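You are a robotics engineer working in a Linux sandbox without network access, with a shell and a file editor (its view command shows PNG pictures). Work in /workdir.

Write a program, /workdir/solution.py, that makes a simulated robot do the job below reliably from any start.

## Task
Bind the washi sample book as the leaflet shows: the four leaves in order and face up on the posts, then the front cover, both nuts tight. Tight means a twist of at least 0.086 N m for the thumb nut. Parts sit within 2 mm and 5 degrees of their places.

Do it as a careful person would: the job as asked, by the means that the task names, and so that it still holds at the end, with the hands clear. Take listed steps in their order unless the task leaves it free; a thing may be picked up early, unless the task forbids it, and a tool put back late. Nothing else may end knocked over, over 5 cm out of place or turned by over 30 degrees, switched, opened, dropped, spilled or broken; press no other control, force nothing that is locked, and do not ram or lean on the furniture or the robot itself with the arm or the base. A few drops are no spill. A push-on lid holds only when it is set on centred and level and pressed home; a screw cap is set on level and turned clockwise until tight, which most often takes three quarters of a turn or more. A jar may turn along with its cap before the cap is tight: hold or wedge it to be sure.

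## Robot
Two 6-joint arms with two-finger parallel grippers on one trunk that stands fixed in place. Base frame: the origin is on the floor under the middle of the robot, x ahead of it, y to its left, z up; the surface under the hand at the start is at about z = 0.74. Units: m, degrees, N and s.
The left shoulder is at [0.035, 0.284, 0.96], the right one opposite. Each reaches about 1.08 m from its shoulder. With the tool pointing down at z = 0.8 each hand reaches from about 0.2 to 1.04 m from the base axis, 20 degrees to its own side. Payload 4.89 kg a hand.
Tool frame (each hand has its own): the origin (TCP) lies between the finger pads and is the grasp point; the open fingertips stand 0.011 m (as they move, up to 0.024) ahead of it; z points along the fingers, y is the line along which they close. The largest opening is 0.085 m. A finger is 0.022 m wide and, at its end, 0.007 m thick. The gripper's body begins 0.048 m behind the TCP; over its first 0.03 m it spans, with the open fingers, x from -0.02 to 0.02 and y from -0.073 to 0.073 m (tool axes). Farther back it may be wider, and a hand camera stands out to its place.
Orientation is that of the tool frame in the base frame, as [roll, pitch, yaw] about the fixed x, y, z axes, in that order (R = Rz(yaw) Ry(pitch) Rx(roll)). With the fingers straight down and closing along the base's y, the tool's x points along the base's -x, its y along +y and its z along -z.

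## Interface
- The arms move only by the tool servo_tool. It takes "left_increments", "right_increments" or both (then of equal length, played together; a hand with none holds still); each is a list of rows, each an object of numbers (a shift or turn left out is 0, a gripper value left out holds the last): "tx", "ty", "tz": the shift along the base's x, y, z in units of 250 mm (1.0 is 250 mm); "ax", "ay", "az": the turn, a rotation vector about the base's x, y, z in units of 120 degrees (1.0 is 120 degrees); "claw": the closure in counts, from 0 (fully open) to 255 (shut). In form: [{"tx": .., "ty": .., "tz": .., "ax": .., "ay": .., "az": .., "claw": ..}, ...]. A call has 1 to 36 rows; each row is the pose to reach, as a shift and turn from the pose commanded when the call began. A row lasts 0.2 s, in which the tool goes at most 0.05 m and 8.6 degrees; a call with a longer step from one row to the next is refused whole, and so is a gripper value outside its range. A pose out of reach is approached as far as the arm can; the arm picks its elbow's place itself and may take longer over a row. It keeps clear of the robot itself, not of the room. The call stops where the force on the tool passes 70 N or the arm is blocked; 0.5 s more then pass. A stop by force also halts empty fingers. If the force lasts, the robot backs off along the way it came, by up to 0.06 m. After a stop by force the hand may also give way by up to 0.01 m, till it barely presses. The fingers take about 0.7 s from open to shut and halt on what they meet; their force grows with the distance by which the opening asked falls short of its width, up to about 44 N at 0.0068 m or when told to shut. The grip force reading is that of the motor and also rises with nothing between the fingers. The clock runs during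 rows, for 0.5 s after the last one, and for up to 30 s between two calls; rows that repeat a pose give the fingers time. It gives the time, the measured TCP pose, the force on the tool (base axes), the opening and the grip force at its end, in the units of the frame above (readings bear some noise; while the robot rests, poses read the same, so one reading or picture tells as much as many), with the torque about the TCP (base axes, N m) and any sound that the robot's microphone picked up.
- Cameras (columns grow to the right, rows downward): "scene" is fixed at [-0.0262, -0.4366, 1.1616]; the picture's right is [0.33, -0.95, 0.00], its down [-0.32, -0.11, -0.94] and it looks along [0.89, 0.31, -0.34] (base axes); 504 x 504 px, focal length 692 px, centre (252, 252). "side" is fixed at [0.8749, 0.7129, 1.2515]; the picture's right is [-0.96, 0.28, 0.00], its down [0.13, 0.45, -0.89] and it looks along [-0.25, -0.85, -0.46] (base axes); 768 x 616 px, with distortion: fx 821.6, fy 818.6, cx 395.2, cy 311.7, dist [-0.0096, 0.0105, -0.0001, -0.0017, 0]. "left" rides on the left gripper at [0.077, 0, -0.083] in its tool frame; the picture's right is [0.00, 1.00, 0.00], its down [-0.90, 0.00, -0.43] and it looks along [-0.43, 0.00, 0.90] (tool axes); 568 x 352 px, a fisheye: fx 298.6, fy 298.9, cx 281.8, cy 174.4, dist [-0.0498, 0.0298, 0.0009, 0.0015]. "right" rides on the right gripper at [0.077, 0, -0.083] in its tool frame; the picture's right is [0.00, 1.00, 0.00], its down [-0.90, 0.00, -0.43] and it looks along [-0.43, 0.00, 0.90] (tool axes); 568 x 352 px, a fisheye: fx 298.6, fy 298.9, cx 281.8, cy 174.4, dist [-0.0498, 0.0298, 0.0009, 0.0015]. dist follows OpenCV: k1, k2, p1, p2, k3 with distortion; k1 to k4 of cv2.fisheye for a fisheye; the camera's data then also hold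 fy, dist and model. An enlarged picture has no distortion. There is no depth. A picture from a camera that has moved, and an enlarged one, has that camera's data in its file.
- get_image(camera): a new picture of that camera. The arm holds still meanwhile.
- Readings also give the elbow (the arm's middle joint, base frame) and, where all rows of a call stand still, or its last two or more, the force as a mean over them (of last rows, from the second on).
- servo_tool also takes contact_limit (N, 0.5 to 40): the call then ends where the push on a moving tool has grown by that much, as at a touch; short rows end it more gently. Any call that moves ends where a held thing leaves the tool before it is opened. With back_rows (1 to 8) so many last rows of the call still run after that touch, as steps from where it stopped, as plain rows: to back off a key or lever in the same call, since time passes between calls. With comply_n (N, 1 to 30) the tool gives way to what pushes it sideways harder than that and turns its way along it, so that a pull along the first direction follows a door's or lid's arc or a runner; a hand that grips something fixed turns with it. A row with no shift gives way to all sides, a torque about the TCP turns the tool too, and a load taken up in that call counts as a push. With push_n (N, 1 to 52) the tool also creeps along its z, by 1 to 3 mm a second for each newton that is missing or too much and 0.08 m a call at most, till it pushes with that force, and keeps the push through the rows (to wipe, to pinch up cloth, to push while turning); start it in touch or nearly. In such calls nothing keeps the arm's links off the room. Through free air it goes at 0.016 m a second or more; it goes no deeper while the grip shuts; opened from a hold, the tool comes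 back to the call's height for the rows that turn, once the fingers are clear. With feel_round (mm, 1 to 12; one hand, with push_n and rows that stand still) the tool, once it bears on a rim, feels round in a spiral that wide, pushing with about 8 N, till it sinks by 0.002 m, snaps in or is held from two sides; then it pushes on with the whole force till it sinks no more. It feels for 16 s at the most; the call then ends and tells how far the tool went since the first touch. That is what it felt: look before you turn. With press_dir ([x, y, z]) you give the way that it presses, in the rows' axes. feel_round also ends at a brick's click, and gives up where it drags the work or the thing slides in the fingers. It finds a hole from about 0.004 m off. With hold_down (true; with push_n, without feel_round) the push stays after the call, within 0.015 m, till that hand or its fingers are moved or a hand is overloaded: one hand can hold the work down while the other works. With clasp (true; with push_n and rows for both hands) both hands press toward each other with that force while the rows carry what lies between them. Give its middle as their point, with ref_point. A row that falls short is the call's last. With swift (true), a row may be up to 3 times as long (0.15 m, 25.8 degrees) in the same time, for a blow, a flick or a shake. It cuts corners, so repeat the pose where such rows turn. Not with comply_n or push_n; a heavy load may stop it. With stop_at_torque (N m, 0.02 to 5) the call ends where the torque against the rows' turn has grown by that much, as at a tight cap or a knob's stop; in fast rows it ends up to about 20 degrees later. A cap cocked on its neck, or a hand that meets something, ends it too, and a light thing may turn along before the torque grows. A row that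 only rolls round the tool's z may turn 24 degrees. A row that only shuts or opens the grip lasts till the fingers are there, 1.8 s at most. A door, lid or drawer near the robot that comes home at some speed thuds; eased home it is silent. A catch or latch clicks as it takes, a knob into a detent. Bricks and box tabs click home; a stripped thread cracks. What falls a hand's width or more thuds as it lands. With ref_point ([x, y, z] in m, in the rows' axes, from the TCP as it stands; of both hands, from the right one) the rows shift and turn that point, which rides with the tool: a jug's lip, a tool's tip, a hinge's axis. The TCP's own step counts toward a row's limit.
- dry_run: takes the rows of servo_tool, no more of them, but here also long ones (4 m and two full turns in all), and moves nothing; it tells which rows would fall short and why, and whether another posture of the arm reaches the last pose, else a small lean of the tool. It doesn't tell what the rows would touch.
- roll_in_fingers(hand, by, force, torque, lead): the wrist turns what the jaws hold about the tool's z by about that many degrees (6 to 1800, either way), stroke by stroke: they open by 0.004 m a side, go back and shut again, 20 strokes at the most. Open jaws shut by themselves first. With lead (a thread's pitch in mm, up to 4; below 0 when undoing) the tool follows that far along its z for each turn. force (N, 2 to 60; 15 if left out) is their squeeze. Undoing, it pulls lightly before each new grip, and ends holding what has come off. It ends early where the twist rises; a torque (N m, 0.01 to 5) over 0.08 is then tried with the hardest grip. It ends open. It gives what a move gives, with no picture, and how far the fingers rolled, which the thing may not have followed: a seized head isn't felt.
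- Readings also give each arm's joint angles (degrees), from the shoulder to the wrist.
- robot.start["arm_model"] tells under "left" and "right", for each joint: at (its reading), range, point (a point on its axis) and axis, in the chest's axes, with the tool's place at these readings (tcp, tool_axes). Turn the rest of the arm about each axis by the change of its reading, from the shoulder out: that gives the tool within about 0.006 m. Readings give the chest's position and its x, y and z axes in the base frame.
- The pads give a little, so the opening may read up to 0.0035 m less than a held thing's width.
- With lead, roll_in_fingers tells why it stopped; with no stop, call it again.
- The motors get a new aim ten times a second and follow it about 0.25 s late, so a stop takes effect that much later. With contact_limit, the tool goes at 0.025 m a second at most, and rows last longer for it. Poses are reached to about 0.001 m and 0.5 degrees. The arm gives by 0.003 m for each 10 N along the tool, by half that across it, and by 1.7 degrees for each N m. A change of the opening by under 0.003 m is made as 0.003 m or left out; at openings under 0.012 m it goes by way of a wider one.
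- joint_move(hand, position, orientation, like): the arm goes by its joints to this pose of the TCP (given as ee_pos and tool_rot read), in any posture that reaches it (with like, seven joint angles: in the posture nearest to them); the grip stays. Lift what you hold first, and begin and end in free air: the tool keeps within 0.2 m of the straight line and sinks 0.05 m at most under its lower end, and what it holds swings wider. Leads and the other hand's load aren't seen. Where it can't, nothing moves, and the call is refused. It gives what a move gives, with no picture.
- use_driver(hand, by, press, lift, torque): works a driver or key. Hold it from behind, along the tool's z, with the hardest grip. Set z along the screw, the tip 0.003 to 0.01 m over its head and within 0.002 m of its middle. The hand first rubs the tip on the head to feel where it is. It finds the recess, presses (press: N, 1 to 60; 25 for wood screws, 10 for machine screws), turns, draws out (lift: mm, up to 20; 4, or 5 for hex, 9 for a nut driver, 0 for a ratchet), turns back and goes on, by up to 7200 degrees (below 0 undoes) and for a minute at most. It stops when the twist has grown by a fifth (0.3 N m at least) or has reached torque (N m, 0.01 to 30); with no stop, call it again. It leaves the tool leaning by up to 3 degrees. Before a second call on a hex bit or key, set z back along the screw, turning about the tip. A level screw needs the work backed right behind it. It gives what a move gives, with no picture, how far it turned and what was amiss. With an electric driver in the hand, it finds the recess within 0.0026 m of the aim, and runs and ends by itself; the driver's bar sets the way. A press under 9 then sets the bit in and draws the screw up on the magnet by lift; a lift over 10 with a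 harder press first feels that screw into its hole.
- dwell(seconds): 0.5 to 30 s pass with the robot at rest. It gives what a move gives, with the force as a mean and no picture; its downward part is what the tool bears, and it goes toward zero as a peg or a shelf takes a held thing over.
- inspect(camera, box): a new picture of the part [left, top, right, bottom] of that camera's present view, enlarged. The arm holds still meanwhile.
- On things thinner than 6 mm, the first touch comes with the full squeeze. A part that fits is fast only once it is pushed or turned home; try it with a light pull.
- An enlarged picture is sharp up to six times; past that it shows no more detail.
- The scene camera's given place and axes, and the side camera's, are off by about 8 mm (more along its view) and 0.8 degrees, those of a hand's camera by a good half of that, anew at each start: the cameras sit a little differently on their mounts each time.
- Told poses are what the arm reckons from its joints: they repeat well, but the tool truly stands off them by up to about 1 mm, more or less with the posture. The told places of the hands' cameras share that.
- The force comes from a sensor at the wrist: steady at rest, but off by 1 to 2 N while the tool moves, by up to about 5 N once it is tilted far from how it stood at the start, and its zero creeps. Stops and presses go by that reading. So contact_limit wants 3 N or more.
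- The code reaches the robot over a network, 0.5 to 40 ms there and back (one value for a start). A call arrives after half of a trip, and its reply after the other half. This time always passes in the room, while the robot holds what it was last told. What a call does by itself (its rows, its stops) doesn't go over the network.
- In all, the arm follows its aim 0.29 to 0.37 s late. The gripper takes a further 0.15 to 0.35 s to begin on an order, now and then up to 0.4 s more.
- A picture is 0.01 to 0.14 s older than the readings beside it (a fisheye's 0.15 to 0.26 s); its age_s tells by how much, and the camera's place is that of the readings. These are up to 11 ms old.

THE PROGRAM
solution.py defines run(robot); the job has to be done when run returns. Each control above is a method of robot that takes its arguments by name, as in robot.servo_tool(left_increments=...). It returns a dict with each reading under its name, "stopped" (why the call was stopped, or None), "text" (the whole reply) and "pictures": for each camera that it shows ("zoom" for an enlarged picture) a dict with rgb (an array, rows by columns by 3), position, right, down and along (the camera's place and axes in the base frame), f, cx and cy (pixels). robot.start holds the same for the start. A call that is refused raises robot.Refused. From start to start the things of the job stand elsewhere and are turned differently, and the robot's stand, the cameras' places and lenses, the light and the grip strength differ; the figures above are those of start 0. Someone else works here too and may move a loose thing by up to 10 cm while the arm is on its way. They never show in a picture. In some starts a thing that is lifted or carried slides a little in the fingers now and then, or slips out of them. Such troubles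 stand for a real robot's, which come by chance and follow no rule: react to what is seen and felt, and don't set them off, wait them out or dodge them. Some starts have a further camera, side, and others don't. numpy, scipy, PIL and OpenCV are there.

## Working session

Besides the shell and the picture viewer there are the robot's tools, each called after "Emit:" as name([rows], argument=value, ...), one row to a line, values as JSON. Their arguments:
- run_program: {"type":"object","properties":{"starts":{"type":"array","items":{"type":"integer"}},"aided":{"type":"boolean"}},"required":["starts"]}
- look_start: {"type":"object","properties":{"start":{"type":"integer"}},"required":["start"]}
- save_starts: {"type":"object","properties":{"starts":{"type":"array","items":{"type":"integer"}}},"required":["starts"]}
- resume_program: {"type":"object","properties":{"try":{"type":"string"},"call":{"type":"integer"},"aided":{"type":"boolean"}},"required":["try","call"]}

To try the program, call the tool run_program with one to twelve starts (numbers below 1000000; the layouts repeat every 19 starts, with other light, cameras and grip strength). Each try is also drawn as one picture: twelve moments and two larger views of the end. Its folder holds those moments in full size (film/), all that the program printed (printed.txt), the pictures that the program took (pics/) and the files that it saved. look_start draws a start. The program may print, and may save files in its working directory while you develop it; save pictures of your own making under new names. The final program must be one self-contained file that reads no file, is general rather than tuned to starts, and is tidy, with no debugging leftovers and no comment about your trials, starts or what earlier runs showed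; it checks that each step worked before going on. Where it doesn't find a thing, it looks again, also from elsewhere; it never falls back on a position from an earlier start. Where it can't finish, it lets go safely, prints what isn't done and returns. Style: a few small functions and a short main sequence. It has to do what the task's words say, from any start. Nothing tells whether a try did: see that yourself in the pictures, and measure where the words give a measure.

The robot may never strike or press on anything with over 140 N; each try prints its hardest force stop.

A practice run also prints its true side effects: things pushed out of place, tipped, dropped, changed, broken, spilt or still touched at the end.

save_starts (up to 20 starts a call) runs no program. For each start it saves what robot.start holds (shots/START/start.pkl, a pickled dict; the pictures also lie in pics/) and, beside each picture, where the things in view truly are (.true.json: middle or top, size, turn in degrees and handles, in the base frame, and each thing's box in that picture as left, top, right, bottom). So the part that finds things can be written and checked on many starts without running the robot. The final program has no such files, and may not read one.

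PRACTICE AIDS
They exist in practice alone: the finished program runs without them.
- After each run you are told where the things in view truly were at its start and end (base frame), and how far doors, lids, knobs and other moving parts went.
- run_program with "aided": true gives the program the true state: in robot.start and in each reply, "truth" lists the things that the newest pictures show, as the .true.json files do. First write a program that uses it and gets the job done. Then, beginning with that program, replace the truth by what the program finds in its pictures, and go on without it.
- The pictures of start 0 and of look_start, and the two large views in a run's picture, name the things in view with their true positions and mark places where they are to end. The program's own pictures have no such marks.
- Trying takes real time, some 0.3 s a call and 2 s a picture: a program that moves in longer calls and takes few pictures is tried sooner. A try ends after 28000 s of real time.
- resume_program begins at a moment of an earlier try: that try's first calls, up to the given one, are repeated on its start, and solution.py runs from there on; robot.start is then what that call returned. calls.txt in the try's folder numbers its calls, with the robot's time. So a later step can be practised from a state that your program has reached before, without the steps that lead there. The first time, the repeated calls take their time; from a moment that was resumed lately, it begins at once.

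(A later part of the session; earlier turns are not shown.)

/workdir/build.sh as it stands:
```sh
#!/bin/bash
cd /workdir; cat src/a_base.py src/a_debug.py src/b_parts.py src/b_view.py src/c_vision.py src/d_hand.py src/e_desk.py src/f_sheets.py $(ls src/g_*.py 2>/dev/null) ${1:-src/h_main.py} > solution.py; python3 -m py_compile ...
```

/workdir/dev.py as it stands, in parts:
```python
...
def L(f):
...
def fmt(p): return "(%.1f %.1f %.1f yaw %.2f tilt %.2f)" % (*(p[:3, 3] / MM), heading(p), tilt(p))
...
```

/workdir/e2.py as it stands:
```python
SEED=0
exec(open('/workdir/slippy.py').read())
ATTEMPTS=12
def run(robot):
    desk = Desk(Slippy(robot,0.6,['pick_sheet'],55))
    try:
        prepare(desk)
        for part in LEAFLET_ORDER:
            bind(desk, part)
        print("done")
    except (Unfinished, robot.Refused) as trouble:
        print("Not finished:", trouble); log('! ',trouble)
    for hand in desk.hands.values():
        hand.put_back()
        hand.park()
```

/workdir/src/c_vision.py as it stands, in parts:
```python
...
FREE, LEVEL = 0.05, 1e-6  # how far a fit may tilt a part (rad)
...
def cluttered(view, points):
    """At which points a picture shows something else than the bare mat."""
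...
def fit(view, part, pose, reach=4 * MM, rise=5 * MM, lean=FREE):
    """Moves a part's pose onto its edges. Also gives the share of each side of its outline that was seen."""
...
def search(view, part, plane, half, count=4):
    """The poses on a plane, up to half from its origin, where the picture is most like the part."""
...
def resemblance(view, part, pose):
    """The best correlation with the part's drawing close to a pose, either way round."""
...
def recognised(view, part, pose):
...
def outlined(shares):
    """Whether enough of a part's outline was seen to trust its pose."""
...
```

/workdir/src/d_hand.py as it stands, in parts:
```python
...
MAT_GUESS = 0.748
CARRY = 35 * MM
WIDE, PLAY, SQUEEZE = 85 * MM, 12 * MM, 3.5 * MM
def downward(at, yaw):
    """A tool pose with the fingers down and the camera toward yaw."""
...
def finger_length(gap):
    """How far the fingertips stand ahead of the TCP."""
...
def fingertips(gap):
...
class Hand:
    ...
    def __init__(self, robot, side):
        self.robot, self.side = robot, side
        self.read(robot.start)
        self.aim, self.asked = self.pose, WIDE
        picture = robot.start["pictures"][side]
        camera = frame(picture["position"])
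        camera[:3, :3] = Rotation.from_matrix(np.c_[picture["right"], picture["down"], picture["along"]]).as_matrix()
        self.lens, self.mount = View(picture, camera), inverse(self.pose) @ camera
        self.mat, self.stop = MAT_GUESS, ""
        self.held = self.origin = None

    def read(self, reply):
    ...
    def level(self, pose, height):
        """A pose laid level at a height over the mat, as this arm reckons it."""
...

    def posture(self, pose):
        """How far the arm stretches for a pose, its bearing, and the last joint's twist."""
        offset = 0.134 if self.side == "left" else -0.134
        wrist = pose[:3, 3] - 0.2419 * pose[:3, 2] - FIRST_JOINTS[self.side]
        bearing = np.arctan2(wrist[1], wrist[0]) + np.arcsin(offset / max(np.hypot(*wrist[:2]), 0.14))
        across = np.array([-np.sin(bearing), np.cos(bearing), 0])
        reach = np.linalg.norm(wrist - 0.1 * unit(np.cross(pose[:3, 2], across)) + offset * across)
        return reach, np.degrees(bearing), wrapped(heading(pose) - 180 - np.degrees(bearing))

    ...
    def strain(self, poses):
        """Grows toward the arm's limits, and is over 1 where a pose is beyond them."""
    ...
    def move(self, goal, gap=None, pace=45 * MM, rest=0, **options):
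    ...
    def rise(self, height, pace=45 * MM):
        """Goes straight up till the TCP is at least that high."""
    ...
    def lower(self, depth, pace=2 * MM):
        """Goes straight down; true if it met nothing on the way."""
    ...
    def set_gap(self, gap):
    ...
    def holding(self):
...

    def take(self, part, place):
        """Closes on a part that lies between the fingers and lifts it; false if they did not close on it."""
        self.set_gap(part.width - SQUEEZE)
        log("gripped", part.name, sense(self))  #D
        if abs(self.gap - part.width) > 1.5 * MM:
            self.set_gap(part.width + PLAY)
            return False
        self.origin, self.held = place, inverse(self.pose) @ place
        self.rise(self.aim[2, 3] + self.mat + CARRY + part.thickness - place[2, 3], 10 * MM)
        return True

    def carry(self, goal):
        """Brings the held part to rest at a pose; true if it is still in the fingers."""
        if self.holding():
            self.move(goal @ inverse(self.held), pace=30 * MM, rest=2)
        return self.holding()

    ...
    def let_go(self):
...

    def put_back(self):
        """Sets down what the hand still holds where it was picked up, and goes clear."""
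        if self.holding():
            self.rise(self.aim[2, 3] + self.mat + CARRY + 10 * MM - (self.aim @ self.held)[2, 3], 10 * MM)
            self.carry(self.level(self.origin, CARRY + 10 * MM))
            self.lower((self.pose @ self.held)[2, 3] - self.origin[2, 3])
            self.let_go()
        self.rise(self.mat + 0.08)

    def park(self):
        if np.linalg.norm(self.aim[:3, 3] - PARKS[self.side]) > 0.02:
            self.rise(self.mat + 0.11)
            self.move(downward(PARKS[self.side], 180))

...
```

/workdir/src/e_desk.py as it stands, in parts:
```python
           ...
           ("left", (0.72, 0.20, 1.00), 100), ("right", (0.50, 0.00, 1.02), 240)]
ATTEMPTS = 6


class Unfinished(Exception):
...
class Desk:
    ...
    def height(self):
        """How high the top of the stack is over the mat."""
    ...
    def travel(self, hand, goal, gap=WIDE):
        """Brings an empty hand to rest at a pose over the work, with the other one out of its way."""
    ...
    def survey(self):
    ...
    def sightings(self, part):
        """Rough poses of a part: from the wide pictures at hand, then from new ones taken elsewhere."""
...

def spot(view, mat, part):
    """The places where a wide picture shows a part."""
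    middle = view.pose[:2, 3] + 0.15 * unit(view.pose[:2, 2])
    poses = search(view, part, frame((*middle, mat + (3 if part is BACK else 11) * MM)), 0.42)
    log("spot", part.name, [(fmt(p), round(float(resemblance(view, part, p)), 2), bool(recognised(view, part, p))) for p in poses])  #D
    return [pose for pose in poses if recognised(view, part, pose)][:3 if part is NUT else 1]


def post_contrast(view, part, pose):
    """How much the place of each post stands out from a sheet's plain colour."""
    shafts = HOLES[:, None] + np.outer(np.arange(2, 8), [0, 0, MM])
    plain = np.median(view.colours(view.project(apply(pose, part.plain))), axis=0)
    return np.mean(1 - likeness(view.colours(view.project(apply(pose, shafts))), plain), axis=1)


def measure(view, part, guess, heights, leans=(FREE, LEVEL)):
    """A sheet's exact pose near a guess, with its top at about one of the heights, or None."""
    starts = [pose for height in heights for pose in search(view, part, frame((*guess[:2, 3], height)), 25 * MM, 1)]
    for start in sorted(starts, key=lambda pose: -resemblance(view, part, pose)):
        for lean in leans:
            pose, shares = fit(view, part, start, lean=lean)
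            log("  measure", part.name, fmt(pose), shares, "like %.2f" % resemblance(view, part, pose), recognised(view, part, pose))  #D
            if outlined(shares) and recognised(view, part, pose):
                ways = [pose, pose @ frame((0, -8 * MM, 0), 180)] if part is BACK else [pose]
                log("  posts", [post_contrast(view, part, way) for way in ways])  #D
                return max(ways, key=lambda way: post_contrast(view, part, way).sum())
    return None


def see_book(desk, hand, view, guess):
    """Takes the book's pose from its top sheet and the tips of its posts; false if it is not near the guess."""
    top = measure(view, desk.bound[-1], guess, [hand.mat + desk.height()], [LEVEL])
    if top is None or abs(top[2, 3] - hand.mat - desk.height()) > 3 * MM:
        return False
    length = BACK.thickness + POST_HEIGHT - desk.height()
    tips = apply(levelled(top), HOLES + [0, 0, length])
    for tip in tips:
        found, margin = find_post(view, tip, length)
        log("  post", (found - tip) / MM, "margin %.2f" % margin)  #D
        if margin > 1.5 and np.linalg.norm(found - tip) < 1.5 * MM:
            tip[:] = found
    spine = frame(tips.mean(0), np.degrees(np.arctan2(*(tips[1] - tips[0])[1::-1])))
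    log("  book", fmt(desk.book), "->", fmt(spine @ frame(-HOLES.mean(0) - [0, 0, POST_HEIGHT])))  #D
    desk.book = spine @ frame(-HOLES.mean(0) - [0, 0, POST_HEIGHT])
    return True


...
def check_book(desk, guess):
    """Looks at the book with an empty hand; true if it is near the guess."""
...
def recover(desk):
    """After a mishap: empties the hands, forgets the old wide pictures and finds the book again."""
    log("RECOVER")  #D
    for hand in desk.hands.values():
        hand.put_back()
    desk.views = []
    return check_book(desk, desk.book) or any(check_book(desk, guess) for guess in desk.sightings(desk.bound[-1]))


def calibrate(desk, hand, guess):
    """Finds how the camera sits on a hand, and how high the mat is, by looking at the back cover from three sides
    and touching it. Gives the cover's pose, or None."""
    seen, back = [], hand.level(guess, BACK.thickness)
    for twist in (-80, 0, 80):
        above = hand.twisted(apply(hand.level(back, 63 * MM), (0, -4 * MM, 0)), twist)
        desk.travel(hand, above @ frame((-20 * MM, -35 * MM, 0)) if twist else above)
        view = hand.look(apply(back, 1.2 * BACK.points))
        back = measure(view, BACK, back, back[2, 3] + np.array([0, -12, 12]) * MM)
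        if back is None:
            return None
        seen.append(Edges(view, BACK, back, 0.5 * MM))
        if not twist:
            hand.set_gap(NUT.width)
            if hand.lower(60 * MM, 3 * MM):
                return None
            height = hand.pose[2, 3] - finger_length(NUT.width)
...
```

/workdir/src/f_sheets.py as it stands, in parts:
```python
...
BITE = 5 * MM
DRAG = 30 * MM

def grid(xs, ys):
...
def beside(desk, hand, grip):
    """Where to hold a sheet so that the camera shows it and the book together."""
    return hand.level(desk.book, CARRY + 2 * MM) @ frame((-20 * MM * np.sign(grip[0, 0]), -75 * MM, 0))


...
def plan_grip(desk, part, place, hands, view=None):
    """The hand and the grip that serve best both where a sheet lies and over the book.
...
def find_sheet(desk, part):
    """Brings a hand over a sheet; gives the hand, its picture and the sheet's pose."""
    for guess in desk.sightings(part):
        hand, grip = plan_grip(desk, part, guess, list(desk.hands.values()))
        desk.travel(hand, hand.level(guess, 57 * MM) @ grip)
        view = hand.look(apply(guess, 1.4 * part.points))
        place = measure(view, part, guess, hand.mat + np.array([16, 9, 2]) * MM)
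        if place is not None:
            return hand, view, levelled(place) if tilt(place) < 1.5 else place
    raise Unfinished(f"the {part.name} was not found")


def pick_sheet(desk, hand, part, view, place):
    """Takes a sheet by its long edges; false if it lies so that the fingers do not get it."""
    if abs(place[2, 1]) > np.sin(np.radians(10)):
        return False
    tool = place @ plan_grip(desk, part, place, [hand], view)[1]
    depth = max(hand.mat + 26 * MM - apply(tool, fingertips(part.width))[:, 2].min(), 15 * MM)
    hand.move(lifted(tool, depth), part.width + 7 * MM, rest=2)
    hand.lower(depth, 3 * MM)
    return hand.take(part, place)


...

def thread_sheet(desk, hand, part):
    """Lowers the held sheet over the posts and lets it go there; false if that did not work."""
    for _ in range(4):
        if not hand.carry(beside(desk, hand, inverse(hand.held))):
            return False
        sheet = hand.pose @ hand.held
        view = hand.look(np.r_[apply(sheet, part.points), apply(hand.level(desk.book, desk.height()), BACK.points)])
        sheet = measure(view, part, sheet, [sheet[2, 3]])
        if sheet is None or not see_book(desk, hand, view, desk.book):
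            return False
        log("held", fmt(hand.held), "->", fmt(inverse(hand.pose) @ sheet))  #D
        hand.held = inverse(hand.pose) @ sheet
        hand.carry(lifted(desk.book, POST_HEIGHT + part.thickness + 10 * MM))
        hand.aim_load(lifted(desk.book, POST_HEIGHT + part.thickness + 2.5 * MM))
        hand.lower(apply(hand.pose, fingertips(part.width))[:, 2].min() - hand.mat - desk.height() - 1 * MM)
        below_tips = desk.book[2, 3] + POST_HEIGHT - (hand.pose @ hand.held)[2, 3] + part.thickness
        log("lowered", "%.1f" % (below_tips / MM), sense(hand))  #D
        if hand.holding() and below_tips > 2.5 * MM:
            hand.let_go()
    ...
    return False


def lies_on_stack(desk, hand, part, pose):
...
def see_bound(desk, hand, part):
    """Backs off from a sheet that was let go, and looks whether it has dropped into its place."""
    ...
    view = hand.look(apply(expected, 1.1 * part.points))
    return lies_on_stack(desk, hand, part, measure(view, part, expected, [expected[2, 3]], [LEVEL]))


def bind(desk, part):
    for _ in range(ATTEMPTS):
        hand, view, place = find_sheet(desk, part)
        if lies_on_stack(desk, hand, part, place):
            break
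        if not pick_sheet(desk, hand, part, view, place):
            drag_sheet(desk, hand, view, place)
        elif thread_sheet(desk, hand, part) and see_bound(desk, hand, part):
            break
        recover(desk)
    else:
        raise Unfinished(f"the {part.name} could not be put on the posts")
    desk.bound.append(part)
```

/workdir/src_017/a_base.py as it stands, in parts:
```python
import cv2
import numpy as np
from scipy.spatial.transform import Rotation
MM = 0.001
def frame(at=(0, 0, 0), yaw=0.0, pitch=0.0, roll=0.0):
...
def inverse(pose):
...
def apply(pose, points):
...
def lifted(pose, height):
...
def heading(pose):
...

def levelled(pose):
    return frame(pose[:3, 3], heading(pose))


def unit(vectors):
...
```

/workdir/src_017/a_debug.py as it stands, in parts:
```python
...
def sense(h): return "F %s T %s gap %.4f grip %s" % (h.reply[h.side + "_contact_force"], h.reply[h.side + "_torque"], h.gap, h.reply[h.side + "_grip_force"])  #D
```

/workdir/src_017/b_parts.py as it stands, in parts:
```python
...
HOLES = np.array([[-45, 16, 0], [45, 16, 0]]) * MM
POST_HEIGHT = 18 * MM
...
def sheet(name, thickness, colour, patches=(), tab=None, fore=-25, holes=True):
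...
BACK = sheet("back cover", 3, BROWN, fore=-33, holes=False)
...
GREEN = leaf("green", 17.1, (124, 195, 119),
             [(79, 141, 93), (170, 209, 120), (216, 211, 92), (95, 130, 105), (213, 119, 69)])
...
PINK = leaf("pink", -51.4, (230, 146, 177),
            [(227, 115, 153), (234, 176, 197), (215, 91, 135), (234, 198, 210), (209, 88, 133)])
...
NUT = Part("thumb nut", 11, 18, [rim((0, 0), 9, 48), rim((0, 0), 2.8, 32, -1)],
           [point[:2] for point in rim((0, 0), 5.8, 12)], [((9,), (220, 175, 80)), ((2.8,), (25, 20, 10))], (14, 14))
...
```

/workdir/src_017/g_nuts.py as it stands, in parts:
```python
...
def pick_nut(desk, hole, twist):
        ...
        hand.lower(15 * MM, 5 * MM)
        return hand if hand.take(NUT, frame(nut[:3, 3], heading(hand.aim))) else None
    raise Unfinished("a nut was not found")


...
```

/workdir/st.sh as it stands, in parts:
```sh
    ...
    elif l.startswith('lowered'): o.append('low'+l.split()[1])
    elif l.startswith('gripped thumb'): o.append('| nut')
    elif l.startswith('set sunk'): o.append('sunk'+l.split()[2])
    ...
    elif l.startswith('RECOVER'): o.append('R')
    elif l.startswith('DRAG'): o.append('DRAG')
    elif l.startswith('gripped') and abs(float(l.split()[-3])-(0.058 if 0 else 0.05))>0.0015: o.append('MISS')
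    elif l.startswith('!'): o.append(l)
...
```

```bash
cd /workdir && python3 - <<'E'
p='src/e_desk.py'; s=open(p).read()
a=s.index('def spot('); b=s.index('def post_contrast')
s=s[:a]+'''def spot(view, mat, part):
    """The places on the mat where a wide picture shows a part."""
    middle = view.pose[:2, 3] + 0.15 * unit(view.pose[:2, 2])
    poses = search(view, part, frame((*middle, mat + (3 if part is BACK else 11) * MM)), 0.42)
    log("spot", part.name, [(fmt(p), round(float(resemblance(view, part, p)), 2), bool(recognised(view, part, p))) for p in poses])  #D
    surroundings = (part.points + 12 * MM * part.normals)[part.side < 4]
    return [pose for pose in poses if recognised(view, part, pose)
            and cluttered(view, apply(pose, surroundings)).mean() < 0.8][:3 if part is NUT else 1]


'''+s[b:]
a=s.index('def measure('); b=s.index('def see_book')
s=s[:a]+'''def measure(view, part, guess, heights, tippings=(None,)):
    """A sheet's exact pose near a guess, or None. Its top is at about one of the heights, and it is tipped about
    as one of the tippings (pitch and roll) says; for None it is taken to be level."""
    starts = [pose for height in heights for pose in search(view, part, frame((*guess[:2, 3], height)), 25 * MM, 1)]
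    starts.sort(key=lambda pose: -resemblance(view, part, pose))
    best, best_share = None, 0
    for tipping, start in itertools.product(tippings, starts):
        pose, shares = fit(view, part, start @ frame((0, 0, 0), 0, *tipping or (0, 0)), lean=FREE if tipping else LEVEL)
        log("  measure", part.name, fmt(pose), shares, "like %.2f" % resemblance(view, part, pose), recognised(view, part, pose))  #D
        if outlined(shares) and shares.mean() > best_share and recognised(view, part, pose):
            best, best_share = pose, shares.mean()
        if best_share > 0.75:
            break
    if part is BACK and best is not None:
        return max([best, best @ frame((0, -8 * MM, 0), 180)], key=lambda pose: post_contrast(view, part, pose).sum())
    return best


'''+s[b:]
s=s.replace("[hand.mat + desk.height()], [LEVEL])","[hand.mat + desk.height()])")
s=s.replace("back[2, 3] + np.array([0, -12, 12]) * MM)","back[2, 3] + np.array([0, -12, 12]) * MM, [(0, 0)])")
s=s.replace('''    return check_book(desk, desk.book) or any(check_book(desk, guess) for guess in desk.sightings(desk.bound[-1]))
''','''    if not check_book(desk, desk.book):
        desk.survey()
        for guess in spot(*desk.views[0], desk.bound[-1]):
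            if distance(guess, desk.book) < 0.15:
                check_book(desk, guess)
''')
s=s.replace("ATTEMPTS = 6\n","TIPPINGS = [(0, 0), (0, -16), (0, 16), (-8, 0), (8, 0)]\nATTEMPTS = 8\n")
open(p,'w').write(s)

p='src/a_base.py'; s=open(p).read()
s=s.replace("import cv2\n","import itertools\n\nimport cv2\n")
s=s.replace('''def levelled(''','''def distance(pose, other):
    """How far apart two poses are, seen from above."""
    return np.linalg.norm(pose[:2, 3] - other[:2, 3])


def levelled(''')
open(p,'w').write(s)

p='src/d_hand.py'; s=open(p).read()
a=s.index('    def take('); b=s.index('    def carry(')
s=s[:a]+'''    def take(self, place, width, home):
        """Closes on a part that lies between the fingers and lifts it; false if they did not close on it."""
        self.set_gap(width - SQUEEZE)
        log("gripped", "nut" if width < 0.03 else "sheet", "%.1f" % ((self.gap - width) / MM), sense(self))  #D
        if abs(self.gap - width) > 1.8 * MM:
            self.set_gap(width + PLAY / 2)
            return False
        self.home, self.held = home, inverse(self.pose) @ place
        self.rise(self.aim[2, 3] + CARRY - self.clearance(self.pose), 10 * MM)
        return True

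'''+s[b:]
s=s.replace('''    def posture(self, pose):''','''    def clearance(self, pose):
        """How high the fingertips are over the mat at a pose of the tool."""
        return apply(pose, fingertips(self.gap))[:, 2].min() - self.mat

    def posture(self, pose):''')
a=s.index('    def put_back('); b=s.index('    def park(')
s=s[:a]+'''    def put_back(self):
        """Sets down what the hand still holds where it belongs, and goes clear."""
        if self.holding():
            self.rise(self.aim[2, 3] + CARRY + 10 * MM - self.clearance(self.pose), 10 * MM)
            if self.carry(self.level(self.home, CARRY + 20 * MM)):
                self.lower((self.pose @ self.held)[2, 3] - self.home[2, 3], 3 * MM)
                self.let_go()
        self.rise(self.mat + 0.08)

'''+s[b:]
s=s.replace("self.held = self.origin = None","self.held = self.home = None").replace("CARRY = 35 * MM","CARRY = 32 * MM")
open(p,'w').write(s)

p='src/f_sheets.py'; s=open(p).read()
s=s.replace("DRAG = 30 * MM","PUSH = 35 * MM")
s=s.replace('''    return hand.level(desk.book, CARRY + 2 * MM) @ frame((-20 * MM * np.sign(grip[0, 0]), -75 * MM, 0))
''','''    camera = grip @ hand.mount
    in_focus = camera[0, 3] - (camera[2, 3] + CARRY) * camera[0, 2] / camera[2, 2] + 8 * MM * np.sign(grip[0, 0])
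    return hand.level(desk.book, CARRY + BITE) @ frame((-in_focus, -78 * MM, 0))
''')
s=s.replace("hand.mat + np.array([16, 9, 2]) * MM)","hand.mat + np.array([16, 9, 2]) * MM, TIPPINGS)")
a=s.index('def pick_sheet('); b=s.index('def thread_sheet')
s=s[:a]+'''def pick_sheet(desk, hand, part, view, place, home):
    """Takes a sheet by its long edges; false if it lies so that the fingers do not get it."""
    on_rest = abs(apply(place, HOLES) - apply(home, HOLES)).max() < 6 * MM and place[2, 3] > hand.mat + 12 * MM
    roll = np.arcsin(place[2, 1])
    width = part.width * np.cos(roll) + part.thickness * abs(np.sin(roll))
    low_edge = lifted(place @ frame(roll=-np.degrees(roll)), -part.width / 2 * abs(np.sin(roll)))
    tool = low_edge @ plan_grip(desk, part, low_edge, [hand], None if on_rest else view)[1]
    depth = CARRY - hand.clearance(tool)
    hand.move(lifted(tool, depth), width + (PLAY if on_rest else 7 * MM), rest=2)
    hand.lower(depth, 4 * MM)
    return hand.take(place, width, home)


def push_sheet(desk, hand, view, place):
    """Pushes a sheet that the fingers did not get, downhill or toward bare mat, by an edge that they can reach."""
    def cost(side):
        room = grid(range(-80, 81, 8), range(-42, 43, 6)) - PUSH * unit(side)
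        room = room[np.any(abs(room[:, :2]) > [72 * MM, 27 * MM], axis=1)]
        return cluttered(view, apply(place, room)).sum() / 300 - 2 * place[2, :3] @ unit(side)

    for side in sorted([*grid([-70, 70], [0]), *grid([0], [-30, 25])], key=cost):
        way = -unit(place[:3, :3] @ side * [1, 1, 0])
        start = apply(place, side) - 16 * MM * way + [0, 0, finger_length(0) - 2.5 * MM]
        tool = min((downward(start, heading(place) + yaw) for yaw in range(0, 360, 90)), key=lambda pose: hand.strain([pose]))
        depth = CARRY - start[2] + finger_length(0) + hand.mat
        desk.travel(hand, lifted(tool, depth), 0)
        hand.lower(depth, 3 * MM)
        log("PUSH", side / MM, "%.1f" % ((hand.pose[2, 3] - start[2]) / MM))  #D
        if hand.pose[2, 3] < start[2] + 1.5 * MM:
            hand.move(frame((PUSH + 5 * MM) * way) @ hand.aim, pace=5 * MM, contact_limit=6)
            return


'''+s[b:]
s=s.replace('''    for _ in range(4):
        if not hand.carry(beside(desk, hand, inverse(hand.held))):
            return False
''','''    for _ in range(4):
        askew = abs(hand.held[1, 2]) > np.sin(np.radians(7))
        if askew or not hand.carry(beside(desk, hand, inverse(hand.held))):
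            return False
''')
s=s.replace("sheet = measure(view, part, sheet, [sheet[2, 3]])","sheet = measure(view, part, sheet, [sheet[2, 3]], TIPPINGS)")
s=s.replace('''        hand.carry(lifted(desk.book, POST_HEIGHT + part.thickness + 10 * MM))
''','''        if not hand.carry(lifted(desk.book, POST_HEIGHT + part.thickness + 10 * MM)):
            return False
''')
s=s.replace("hand.lower(apply(hand.pose, fingertips(part.width))[:, 2].min() - hand.mat - desk.height() - 1 * MM)","hand.lower(hand.clearance(hand.pose) - desk.height() - 1 * MM)")
s=s.replace("[expected[2, 3]], [LEVEL]))","[expected[2, 3]]))")
a=s.index('def bind(')
s=s[:a]+'''def bind(desk, part):
    home = None
    for _ in range(ATTEMPTS):
        hand, view, place = find_sheet(desk, part)
        home = place if home is None else home
        if lies_on_stack(desk, hand, part, place):
            break
        if not pick_sheet(desk, hand, part, view, place, home):
            push_sheet(desk, hand, view, place)
        elif thread_sheet(desk, hand, part) and see_bound(desk, hand, part):
            break
        recover(desk)
    else:
        raise Unfinished(f"the {part.name} could not be put on the posts")
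    desk.bound.append(part)
'''
open(p,'w').write(s)

p='src/g_nuts.py'; s=open(p).read()
s=s.replace("hand.take(NUT, frame(nut[:3, 3], heading(hand.aim)))","hand.take(frame(nut[:3, 3], heading(hand.aim)), NUT.width, frame(nut[:3, 3], heading(hand.aim)))")
open(p,'w').write(s)
s=open('/workdir/st.sh').read()
s=s.replace("    elif l.startswith('DRAG'): o.append('DRAG')\n    elif l.startswith('gripped') and abs(float(l.split()[-3])-(0.058 if 0 else 0.05))>0.0015: o.append('MISS')","    elif l.startswith('PUSH'): o.append('PUSH'+''.join(l.split()[1:]))\n    elif l.startswith('gripped') and abs(float(l.split()[2]))>1.8: o.append('MISS')")
s=s.replace("l.startswith('gripped thumb')","l.startswith('gripped nut') and abs(float(l.split()[2]))<=1.8")
open('/workdir/st.sh','w').write(s)
E
./build.sh e2.py; cat > /tmp/a.py <<'E'
exec(open('/workdir/dev.py').read())
def log(*a): print(*a)
exec(open('/workdir/src/d_hand.py').read()); exec(open('/workdir/src/e_desk.py').read())
for f,part,g in (('023_start16/p035',GREEN,(0.664,-0.06)),('023_start2/p098',PINK,(0.646,0.011))):
    d,v=L(f); t=time.time()
    print(f,fmt(measure(v,part,frame((*g,0)),d['mat']+np.array([16,9,2])*MM,TIPPINGS)),time.time()-t)
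E
python3 /tmp/a.py
```

```text
1007 solution.py
  measure green leaf (663.5 -59.0 756.2 yaw 60.74 tilt 2.51) [0.93 0.88 0.04 0.25 0.17 0.  ] like 0.82 True
  measure green leaf (665.1 -56.4 756.3 yaw 60.74 tilt 3.63) [0.99 0.86 0.08 0.   0.25 0.  ] like 0.82 True
  measure green leaf (665.1 -56.4 756.2 yaw 60.74 tilt 3.50) [0.99 0.86 0.08 0.   0.25 0.  ] like 0.82 True
  measure green leaf (661.1 -60.9 762.7 yaw 60.74 tilt 15.46) [0.91 0.69 0.04 0.12 0.   0.  ] like 0.79 True
  measure green leaf (663.2 -57.7 760.5 yaw 60.73 tilt 12.42) [0.96 0.67 0.04 0.21 0.08 0.  ] like 0.80 True
  measure green leaf (666.0 -55.0 752.7 yaw 60.47 tilt 14.61) [0.   0.72 0.04 0.   0.67 0.  ] like 0.73 True
  measure green leaf (663.8 -61.1 764.1 yaw 60.72 tilt 19.29) [0.96 0.77 1.   1.   1.   1.  ] like 0.87 True
023_start16/p035 (663.8 -61.1 764.1 yaw 60.72 tilt 19.29) 0.761202335357666
  measure pink leaf (645.1 10.6 760.7 yaw -7.43 tilt 4.52) [1.   1.   0.   1.   0.17 0.  ] like 0.87 True
  measure pink leaf (645.1 10.7 760.6 yaw -7.43 tilt 4.22) [1.   1.   0.   1.   0.17 0.  ] like 0.87 True
  measure pink leaf (645.2 11.5 756.4 yaw -6.95 tilt 2.64) [1.   0.2  0.08 0.96 0.17 0.  ] like 0.79 True
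  measure pink leaf (645.3 12.1 763.2 yaw -7.39 tilt 13.70) [1.   0.73 0.04 1.   0.   0.  ] like 0.86 True
  measure pink leaf (645.3 11.9 762.4 yaw -7.40 tilt 12.01) [1.   0.78 0.04 1.   0.   0.  ] like 0.86 True
  measure pink leaf (645.3 11.8 761.9 yaw -7.39 tilt 10.93) [1.   0.75 0.04 1.   0.   0.  ] like 0.86 True
  measure pink leaf (645.0 9.9 766.6 yaw -7.31 tilt 15.48) [1.   0.97 1.   0.96 1.   1.  ] like 0.89 True
023_start2/p098 (645.0 9.9 766.6 yaw -7.31 tilt 15.48) 0.8074238300323486
```

```bash
cd /workdir && ls && cat build.sh && wc -l src/* && cat src/a_base.py src/a_debug.py src/b_parts.py
```

```text
__pycache__
build.sh
cat.py
dev.py
dump.py
e1.py
e2.py
e3.py
g0.py
g1.py
kin.py
lay.py
mont.py
pics
pv.py
runs
shots
sl.sh
slippy.py
solution.py
src
src_017
st.sh
start0
t1.py
t2.py
t3.py
t4.py
t5.py
t6.py
v
x1.py
x2.py
xlib.py
xr.py
#!/bin/bash
cd /workdir; cat src/a_base.py src/a_debug.py src/b_parts.py src/b_view.py src/c_vision.py src/d_hand.py src/e_desk.py src/f_sheets.py $(ls src/g_*.py 2>/dev/null) ${1:-src/h_main.py} > solution.py; python3 -m py_compile solution.py && wc -l solution.py
   59 src/a_base.py
   12 src/a_debug.py
   84 src/b_parts.py
   37 src/b_view.py
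  160 src/c_vision.py
  189 src/d_hand.py
  168 src/e_desk.py
  155 src/f_sheets.py
  128 src/g_nuts.py
   16 src/h_main.py
 1008 total
import itertools

import cv2
import numpy as np
from scipy.spatial.transform import Rotation

MM = 0.001


def frame(at=(0, 0, 0), yaw=0.0, pitch=0.0, roll=0.0):
    pose = np.eye(4)
    pose[:3, :3] = Rotation.from_euler("xyz", [roll, pitch, yaw], degrees=True).as_matrix()
    pose[:3, 3] = at
    return pose


def screw(six):
    """The pose made of a shift (m) and a rotation vector (rad)."""
    pose = np.eye(4)
    pose[:3, :3] = Rotation.from_rotvec(six[3:6]).as_matrix()
    pose[:3, 3] = six[:3]
    return pose


def inverse(pose):
    return np.linalg.inv(pose)


def apply(pose, points):
    return np.asarray(points, float) @ pose[:3, :3].T + pose[:3, 3]


def lifted(pose, height):
    return frame((0, 0, height)) @ pose


def heading(pose):
    return np.degrees(np.arctan2(pose[1, 0], pose[0, 0]))


def tilt(pose):
    return np.degrees(np.arccos(np.clip(abs(pose[2, 2]), 0, 1)))


def distance(pose, other):
    """How far apart two poses are, seen from above."""
    return np.linalg.norm(pose[:2, 3] - other[:2, 3])


def levelled(pose):
    return frame(pose[:3, 3], heading(pose))


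def unit(vectors):
    return vectors / np.maximum(np.linalg.norm(vectors, axis=-1, keepdims=True), 1e-12)


def wrapped(degrees):
    return (degrees + 180) % 360 - 180
import pickle, sys  #D
np.set_printoptions(precision=2, suppress=True, linewidth=200)  #D
COUNT = [0]  #D
def log(*a):  #D
    with open("log.txt", "a") as f: print(*a, file=f)  #D
def keep(hand, picture):  #D
    COUNT[0] += 1  #D
    name = sys._getframe(2).f_code.co_name  #D
    pickle.dump(dict(picture, mount=hand.mount, tool=hand.pose, side=hand.side, gap=hand.gap, mat=hand.mat, held=hand.held), open("p%03d_%s.pkl" % (COUNT[0], name), "wb"))  #D
    log("  pic", COUNT[0], name, hand.side, hand.reply["time"], "land", (hand.pose - hand.aim)[:3, 3] / MM)  #D
def fmt(p): return "None" if p is None else "(%.1f %.1f %.1f yaw %.2f tilt %.2f)" % (*(p[:3, 3] / MM), heading(p), tilt(p))  #D
def sense(h): return "F %s T %s gap %.4f grip %s" % (h.reply[h.side + "_contact_force"], h.reply[h.side + "_torque"], h.gap, h.reply[h.side + "_grip_force"])  #D


# ---------------------------------------------------------------- the parts
# A part's frame lies in the middle of its top face. On a sheet, x runs along it and y to its spine.

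HOLES = np.array([[-45, 16, 0], [45, 16, 0]]) * MM
POST_HEIGHT = 18 * MM
MAT_COLOUR = (50, 52, 56)


def edge(start, end):
    """Points along a straight edge (mm) that has the part on its left, with their outward normals."""
    start, end = np.array(start, float), np.array(end, float)
    length = np.linalg.norm(end - start)
    way = (end - start) / length
    return [[*(start + s * way), way[1], -way[0]] for s in np.arange(2, length - 1.9, 2)]


def rim(centre, radius, count, outward=1):
    ways = [(np.cos(a), np.sin(a)) for a in np.linspace(0, 2 * np.pi, count, endpoint=False)]
    return [[centre[0] + radius * c, centre[1] + radius * s, outward * c, outward * s] for c, s in ways]


class Part:
    """Outline and colours of a part's top face; all arguments are in mm."""

    def __init__(self, name, thickness, width, sides, plain, paint, extent):
        self.name, self.thickness, self.width = name, thickness * MM, width * MM
        outline = np.array([point for side in sides for point in side])
        self.side = np.concatenate([[k] * len(side) for k, side in enumerate(sides)])
        self.points = np.c_[outline[:, :2] * MM, np.zeros(len(outline))]
        self.normals = np.c_[outline[:, 2:], np.zeros(len(outline))]
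        self.plain = np.c_[np.array(plain) * MM, np.zeros(len(plain))]
        self.paint, self.extent = paint, np.array(extent) * MM
        self.radius = np.linalg.norm(self.points, axis=1).max()

    def drawing(self, step):
        """How the part looks on the mat from above, at one pixel a step."""
        counts = 2 * np.round(self.extent / step).astype(int) + 1
        x, y = np.meshgrid(*[(np.arange(4 * n) - 2 * n + 0.5) * step / 4 / MM for n in counts])
        fine = np.full((*x.shape, 3), MAT_COLOUR, np.float32)
        for shape, colour in self.paint:
            if len(shape) == 1:
                fine[np.hypot(x, y) < shape[0]] = colour
            else:
                fine[(x > shape[0]) & (x < shape[1]) & (y > shape[2]) & (y < shape[3])] = colour
        return cv2.resize(fine, tuple(counts.tolist()), interpolation=cv2.INTER_AREA)


def sheet(name, thickness, colour, patches=(), tab=None, fore=-25, holes=True):
    paint = [((-70, 70, fore, 25), colour), *patches]
    fore_edge = edge((-70, fore), (70, fore))
    if tab is not None:
        paint.append(((tab - 15, tab + 15, fore - 8, fore), colour))
        fore_edge = [point for point in fore_edge if abs(point[0] - tab) > 18]
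        fore_edge += edge((tab - 14, fore - 8), (tab + 14, fore - 8))
    sides = [edge((70, 25), (-70, 25)), fore_edge, edge((70, fore), (70, 25)), edge((-70, 25), (-70, fore))]
    sides += [rim(hole / MM, 3.25, 12, -1) for hole in HOLES if holes]
    plain = [(x, y) for x in (-62, -34, -20, -7, 7, 20, 34, 62) for y in (11, 16, 21)]
    part = Part(name, thickness, 25 - fore, sides, plain, paint, (80, 42))
    part.tab = tab
    return part


def leaf(name, tab, colour, swatches):
    patches = [((25.8 * k - 10, 25.8 * k + 10, -21.5, 5.5), c) for k, c in enumerate(swatches, -2)]
    return sheet(name + " leaf", 2, colour, patches, tab)


BROWN = (178, 143, 91)
BACK = sheet("back cover", 3, BROWN, fore=-33, holes=False)
BLUE = leaf("blue", 51.4, (118, 174, 225),
            [(87, 141, 207), (167, 204, 233), (80, 101, 158), (198, 221, 234), (144, 146, 203)])
GREEN = leaf("green", 17.1, (124, 195, 119),
             [(79, 141, 93), (170, 209, 120), (216, 211, 92), (95, 130, 105), (213, 119, 69)])
YELLOW = leaf("yellow", -17.1, (230, 205, 95),
              [(230, 118, 85), (236, 185, 113), (218, 92, 89), (235, 215, 135), (228, 107, 69)])
PINK = leaf("pink", -51.4, (230, 146, 177),
            [(227, 115, 153), (234, 176, 197), (215, 91, 135), (234, 198, 210), (209, 88, 133)])
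FRONT = sheet("front cover", 3, BROWN, [((-55, 55, -22, 4), (222, 219, 206)), ((-54, -37, -17, -1), (187, 91, 114)),
                                        ((39, 51, -15, -3), (202, 166, 54))])
NUT = Part("thumb nut", 11, 18, [rim((0, 0), 9, 48), rim((0, 0), 2.8, 32, -1)],
           [point[:2] for point in rim((0, 0), 5.8, 12)], [((9,), (220, 175, 80)), ((2.8,), (25, 20, 10))], (14, 14))
LEAFLET_ORDER = [BLUE, GREEN, YELLOW, PINK, FRONT]
```

```bash
cd /workdir && cat src/b_view.py src/c_vision.py
```

```text
class View:
    """A picture with the pose of its camera."""

    def __init__(self, picture, pose):
        self.picture, self.pose = picture, pose
        self.rgb = cv2.GaussianBlur(np.asarray(picture["rgb"], np.float32), (0, 0), 0.7)

    def project(self, points, camera=None):
        camera = self.pose if camera is None else camera
        local = (np.asarray(points, float) - camera[:3, 3]) @ camera[:3, :3]
        flat = local[..., :2] / np.maximum(local[..., 2:], 1e-4)
        picture = self.picture
        if picture.get("model") == "fisheye":
            radius = np.maximum(np.linalg.norm(flat, axis=-1, keepdims=True), 1e-9)
            angle = np.arctan(radius)
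            flat = flat / radius * angle * np.polyval([*picture["dist"][3::-1], 1], angle ** 2)
        return flat * [picture["f"], picture.get("fy", picture["f"])] + [picture["cx"] - 0.5, picture["cy"] - 0.5]

    def holds(self, pixels):
        height, width = self.rgb.shape[:2]
        return np.all((pixels >= 1) & (pixels <= [width - 2, height - 2]), axis=-1)

    def colours(self, pixels):
        grid = np.clip(pixels, -9, 9999).astype(np.float32).reshape(-1, pixels.shape[-2], 2)
        found = cv2.remap(self.rgb, grid, None, cv2.INTER_LINEAR, borderMode=cv2.BORDER_REPLICATE)
        return found.reshape(*pixels.shape[:-1], 3)

    def plan(self, plane, half, step):
        """The picture redrawn on a plane, with columns along its x and rows along its y."""
        size = 2 * round(half / step) + 1
        ticks = (np.arange(2 * size) - size + 0.5) * step / 2
        x, y = np.meshgrid(ticks, ticks)
        pixels = self.project(apply(plane, np.dstack([x, y, 0 * x])))
        fine = np.where(self.holds(pixels)[..., None], self.colours(pixels), np.float32(MAT_COLOUR))
        return cv2.resize(fine, (size, size), interpolation=cv2.INTER_AREA)


# ---------------------------------------------------------------- seeing parts in pictures

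FREE, LEVEL = 0.05, 1e-6  # how far a fit may tilt a part (rad)


def solve(residuals, guess, spread, scale, rounds=4):
    """Robust least squares; spread tells how far each unknown may be expected to lie from zero."""
    guess, stiffness = np.array(guess, float), 1 / np.square(spread)
    for _ in range(rounds):
        errors = residuals(guess)
        slopes = np.column_stack([(residuals(guess + nudge) - errors) / 1e-6 for nudge in 1e-6 * np.eye(len(guess))])
        weights = 1 / (scale + errors ** 2 / scale) ** 2
        guess -= np.linalg.solve(slopes.T @ (weights[:, None] * slopes) + np.diag(stiffness),
                                 slopes.T @ (weights * errors) + stiffness * guess)
    return guess


def likeness(colours, own):
    """1 for the colour own, also in some shade, and 0 for a clearly different one."""
    change = np.log(colours + 15) - np.log(own + 15)
    shade = change.mean(-1)
    return np.exp(-np.square(change - shade[..., None]).sum(-1) / 0.25 ** 2 - (shade / 0.55) ** 2)


def cluttered(view, points):
    """At which points a picture shows something else than the bare mat."""
    change = np.log(view.colours(view.project(points)) + 15) - np.log(np.add(MAT_COLOUR, 15))
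    shade = change.mean(-1)
    return (np.linalg.norm(change - shade[..., None], axis=-1) > 0.25) & (shade > -0.4) | (shade > 0.9)


class Edges:
    """Where a picture shows a part's own colour to end, within reach of its outline at a pose."""

    def __init__(self, view, part, pose, reach):
        pixels = view.project(apply(pose, part.points))
        along = unit(view.project(apply(pose, part.points + 1e-4 * np.cross(part.normals, [0, 0, 1]))) - pixels)
        across = along[:, ::-1] * [1, -1]
        gain = ((view.project(apply(pose, part.points + 1e-4 * part.normals)) - pixels) * across).sum(1) / 1e-4
        across *= np.sign(gain)[:, None]
        span = np.clip(reach * abs(gain), 2, 70)
        steps = np.arange(-np.ceil(span.max()) - 3, np.ceil(span.max()) + 3.1, 0.5)
        lines = pixels[:, None] + steps[:, None] * across[:, None]
        colours = sum(view.colours(lines + shift * along[:, None]) for shift in (-1.5, 0, 1.5)) / 3
        own = likeness(colours, np.median(view.colours(view.project(apply(pose, part.plain))), axis=0))
        rise = np.linalg.norm(colours[:, 8:-4] - colours[:, 4:-8], axis=-1)
        inside, outside, steps = own[:, :-12], own[:, 12:], steps[6:-6]
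        peak = (rise >= np.roll(rise, 1, 1)) & (rise >= np.roll(rise, -1, 1)) & (abs(steps) < span[:, None])
        merit = peak * np.sqrt(rise) * (part is NUT or np.minimum(4 * inside, 1) * (inside > 1.3 * outside))
        rows, best = np.arange(len(pixels)), np.clip(merit.argmax(1), 1, len(steps) - 2)
        before, top, after = (rise[rows, best + k] for k in (-1, 0, 1))
        offset = steps[best] + np.clip(0.25 * (after - before) / np.maximum(2 * top - before - after, 1e-6), -0.5, 0.5)
        found = (merit[rows, best] > 2) & view.holds(pixels)
        self.view, self.points, self.side = view, part.points[found], part.side[found]
        self.pixels, self.across = (pixels + offset[:, None] * across)[found], across[found]
        self.scale, self.gain = np.maximum(span[found] / 4, 0.7), abs(gain[found])

    def errors(self, pose, camera=None):
        return ((self.view.project(apply(pose, self.points), camera) - self.pixels) * self.across).sum(1)


def fit(view, part, pose, reach=4 * MM, rise=5 * MM, lean=FREE):
    """Moves a part's pose onto its edges. Also gives the share of each side of its outline that was seen."""
    change = np.zeros(6)
    for span in (reach, reach * 0.7, reach / 2, reach / 4, 0.7 * MM, 0.5 * MM):
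        edges = Edges(view, part, pose @ screw(change), max(span, 0.5 * MM))
        change = solve(lambda x: edges.errors(pose @ screw(x)), change, [0.02, 0.02, rise, lean, lean, 0.2], edges.scale)
    pose = pose @ screw(change)
    close = abs(edges.errors(pose)) < np.maximum(0.3 * MM * edges.gain, 0.8)
    return pose, np.bincount(edges.side[close], minlength=part.side.max() + 1) / np.bincount(part.side)


def features(rgb):
    red, green, blue = np.moveaxis(rgb, -1, 0)
    return np.dstack([(red + green + blue) / 3, red - green, (red + green) / 2 - blue]).astype(np.float32)


def match(plan, drawing):
    """Normalised correlation of a drawing with each place of a plan."""
    pattern = drawing - drawing.mean((0, 1))
    height, width = pattern.shape[:2]
    product = cv2.matchTemplate(plan, pattern / np.linalg.norm(pattern), cv2.TM_CCORR)
    variance = (cv2.blur(plan ** 2, (width, height)) - cv2.blur(plan, (width, height)) ** 2).sum(-1)
    variance = variance[height // 2:, width // 2:][:product.shape[0], :product.shape[1]]
    return product / np.sqrt((np.maximum(variance, 0) + 100) * height * width)


def search(view, part, plane, half, count=4):
    """The poses on a plane, up to half from its origin, where the picture is most like the part."""
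    step = 1 * MM if part is NUT else 3 * MM
    drawing = features(part.drawing(step))
    plan = features(view.plan(plane, half + np.linalg.norm(part.extent), step))
    size = len(plan)
    peaks = []
    for angle in [0] if part is NUT else range(0, 360, 5):
        turn = cv2.getRotationMatrix2D((size // 2, size // 2), angle, 1)
        scores = match(cv2.warpAffine(plan, turn, (size, size)), drawing)
        rows, columns = np.nonzero((scores > 0.5) & (scores == cv2.dilate(scores, np.ones((9, 9)))))
        for row, column in zip(rows, columns):
            at = (np.array([column - scores.shape[1] // 2, row - scores.shape[0] // 2, 0])) * step
            peaks.append((scores[row, column], plane @ frame(yaw=angle) @ frame(at)))
    poses = []
    for _, pose in sorted(peaks, key=lambda peak: -peak[0]):
        if len(poses) < count and all(np.linalg.norm(pose[:3, 3] - p[:3, 3]) > part.width / 2 for p in poses):
            poses.append(pose)
    return poses


def resemblance(view, part, pose):
    """The best correlation with the part's drawing close to a pose, either way round."""
    step = 1 * MM if part is NUT else 2 * MM
    drawing = features(part.drawing(step))
    plan = features(view.plan(pose, part.extent[0] + 4 * step, step))
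    plan = plan[(len(plan) - len(drawing)) // 2 - 4:][:len(drawing) + 8]
    return max(match(plan, drawing).max(), match(plan[::-1, ::-1].copy(), drawing).max())


def recognised(view, part, pose):
    rivals = [] if part is NUT else [BACK, *LEAFLET_ORDER]
    return resemblance(view, part, pose) > max([0.62, *(resemblance(view, other, pose) - 0.03 for other in rivals)])


def outlined(shares):
    """Whether enough of a part's outline was seen to trust its pose."""
    return np.sort(shares[:4])[-3:].min() > 0.5


def sharpest(view, points, normals, half):
    """The level shift of an outline that lays it on the picture's edges, and how clearly it beats other shifts."""
    def sharpness(shifts):
        inner, outer = (view.colours(view.project(points + side * 0.17 * MM * normals + shifts[:, None])) for side in (-1, 1))
        return np.sqrt(np.linalg.norm(outer - inner, axis=-1)).mean(1)

    best, margin = np.zeros(3), None
    for span, step in ((half, 0.2 * MM), (0.25 * MM, 0.05 * MM)):
        ticks = np.arange(-span, span + step / 2, step)
        shifts = best + [(x, y, 0) for x in ticks for y in ticks]
        scores = sharpness(shifts)
        best = shifts[scores.argmax()]
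        margin = margin or scores.max() / np.median(scores)
    return best, margin


def find_post(view, tip, length, half=2.4 * MM):
    """Where the tip of a post is that is expected at tip and stands out by length, and how clearly it shows."""
    away = frame(tip, np.degrees(np.arctan2(*(tip - view.pose[:3, 3])[1::-1])))
    outline = [(x, y, 0, nx, ny, 0) for x, y, nx, ny in rim((0, 0), 1.5, 24)]
    outline += [(x, y, -1.5, nx, ny, 0) for x, y, nx, ny in rim((0, 0), 2.5, 32) if nx > -0.01]
    outline += [(0, 2.5 * side, -z, 0, side, 0) for side in (-1, 1) for z in np.linspace(1.5, length / MM, 10)]
    outline = np.array(outline)
    shift, margin = sharpest(view, apply(away, outline[:, :3] * MM), outline[:, 3:] @ away[:3, :3].T, half)
    return tip + shift, margin


def find_nut(view, guess, half=4 * MM, **freedom):
    """A nut's pose close to a guess, and the shares of its rim and bore that were seen."""
    shift, _ = sharpest(view, apply(guess, NUT.points), NUT.normals @ guess[:3, :3].T, half)
    return fit(view, NUT, frame(shift) @ guess, reach=0.8 * MM, **freedom)
```

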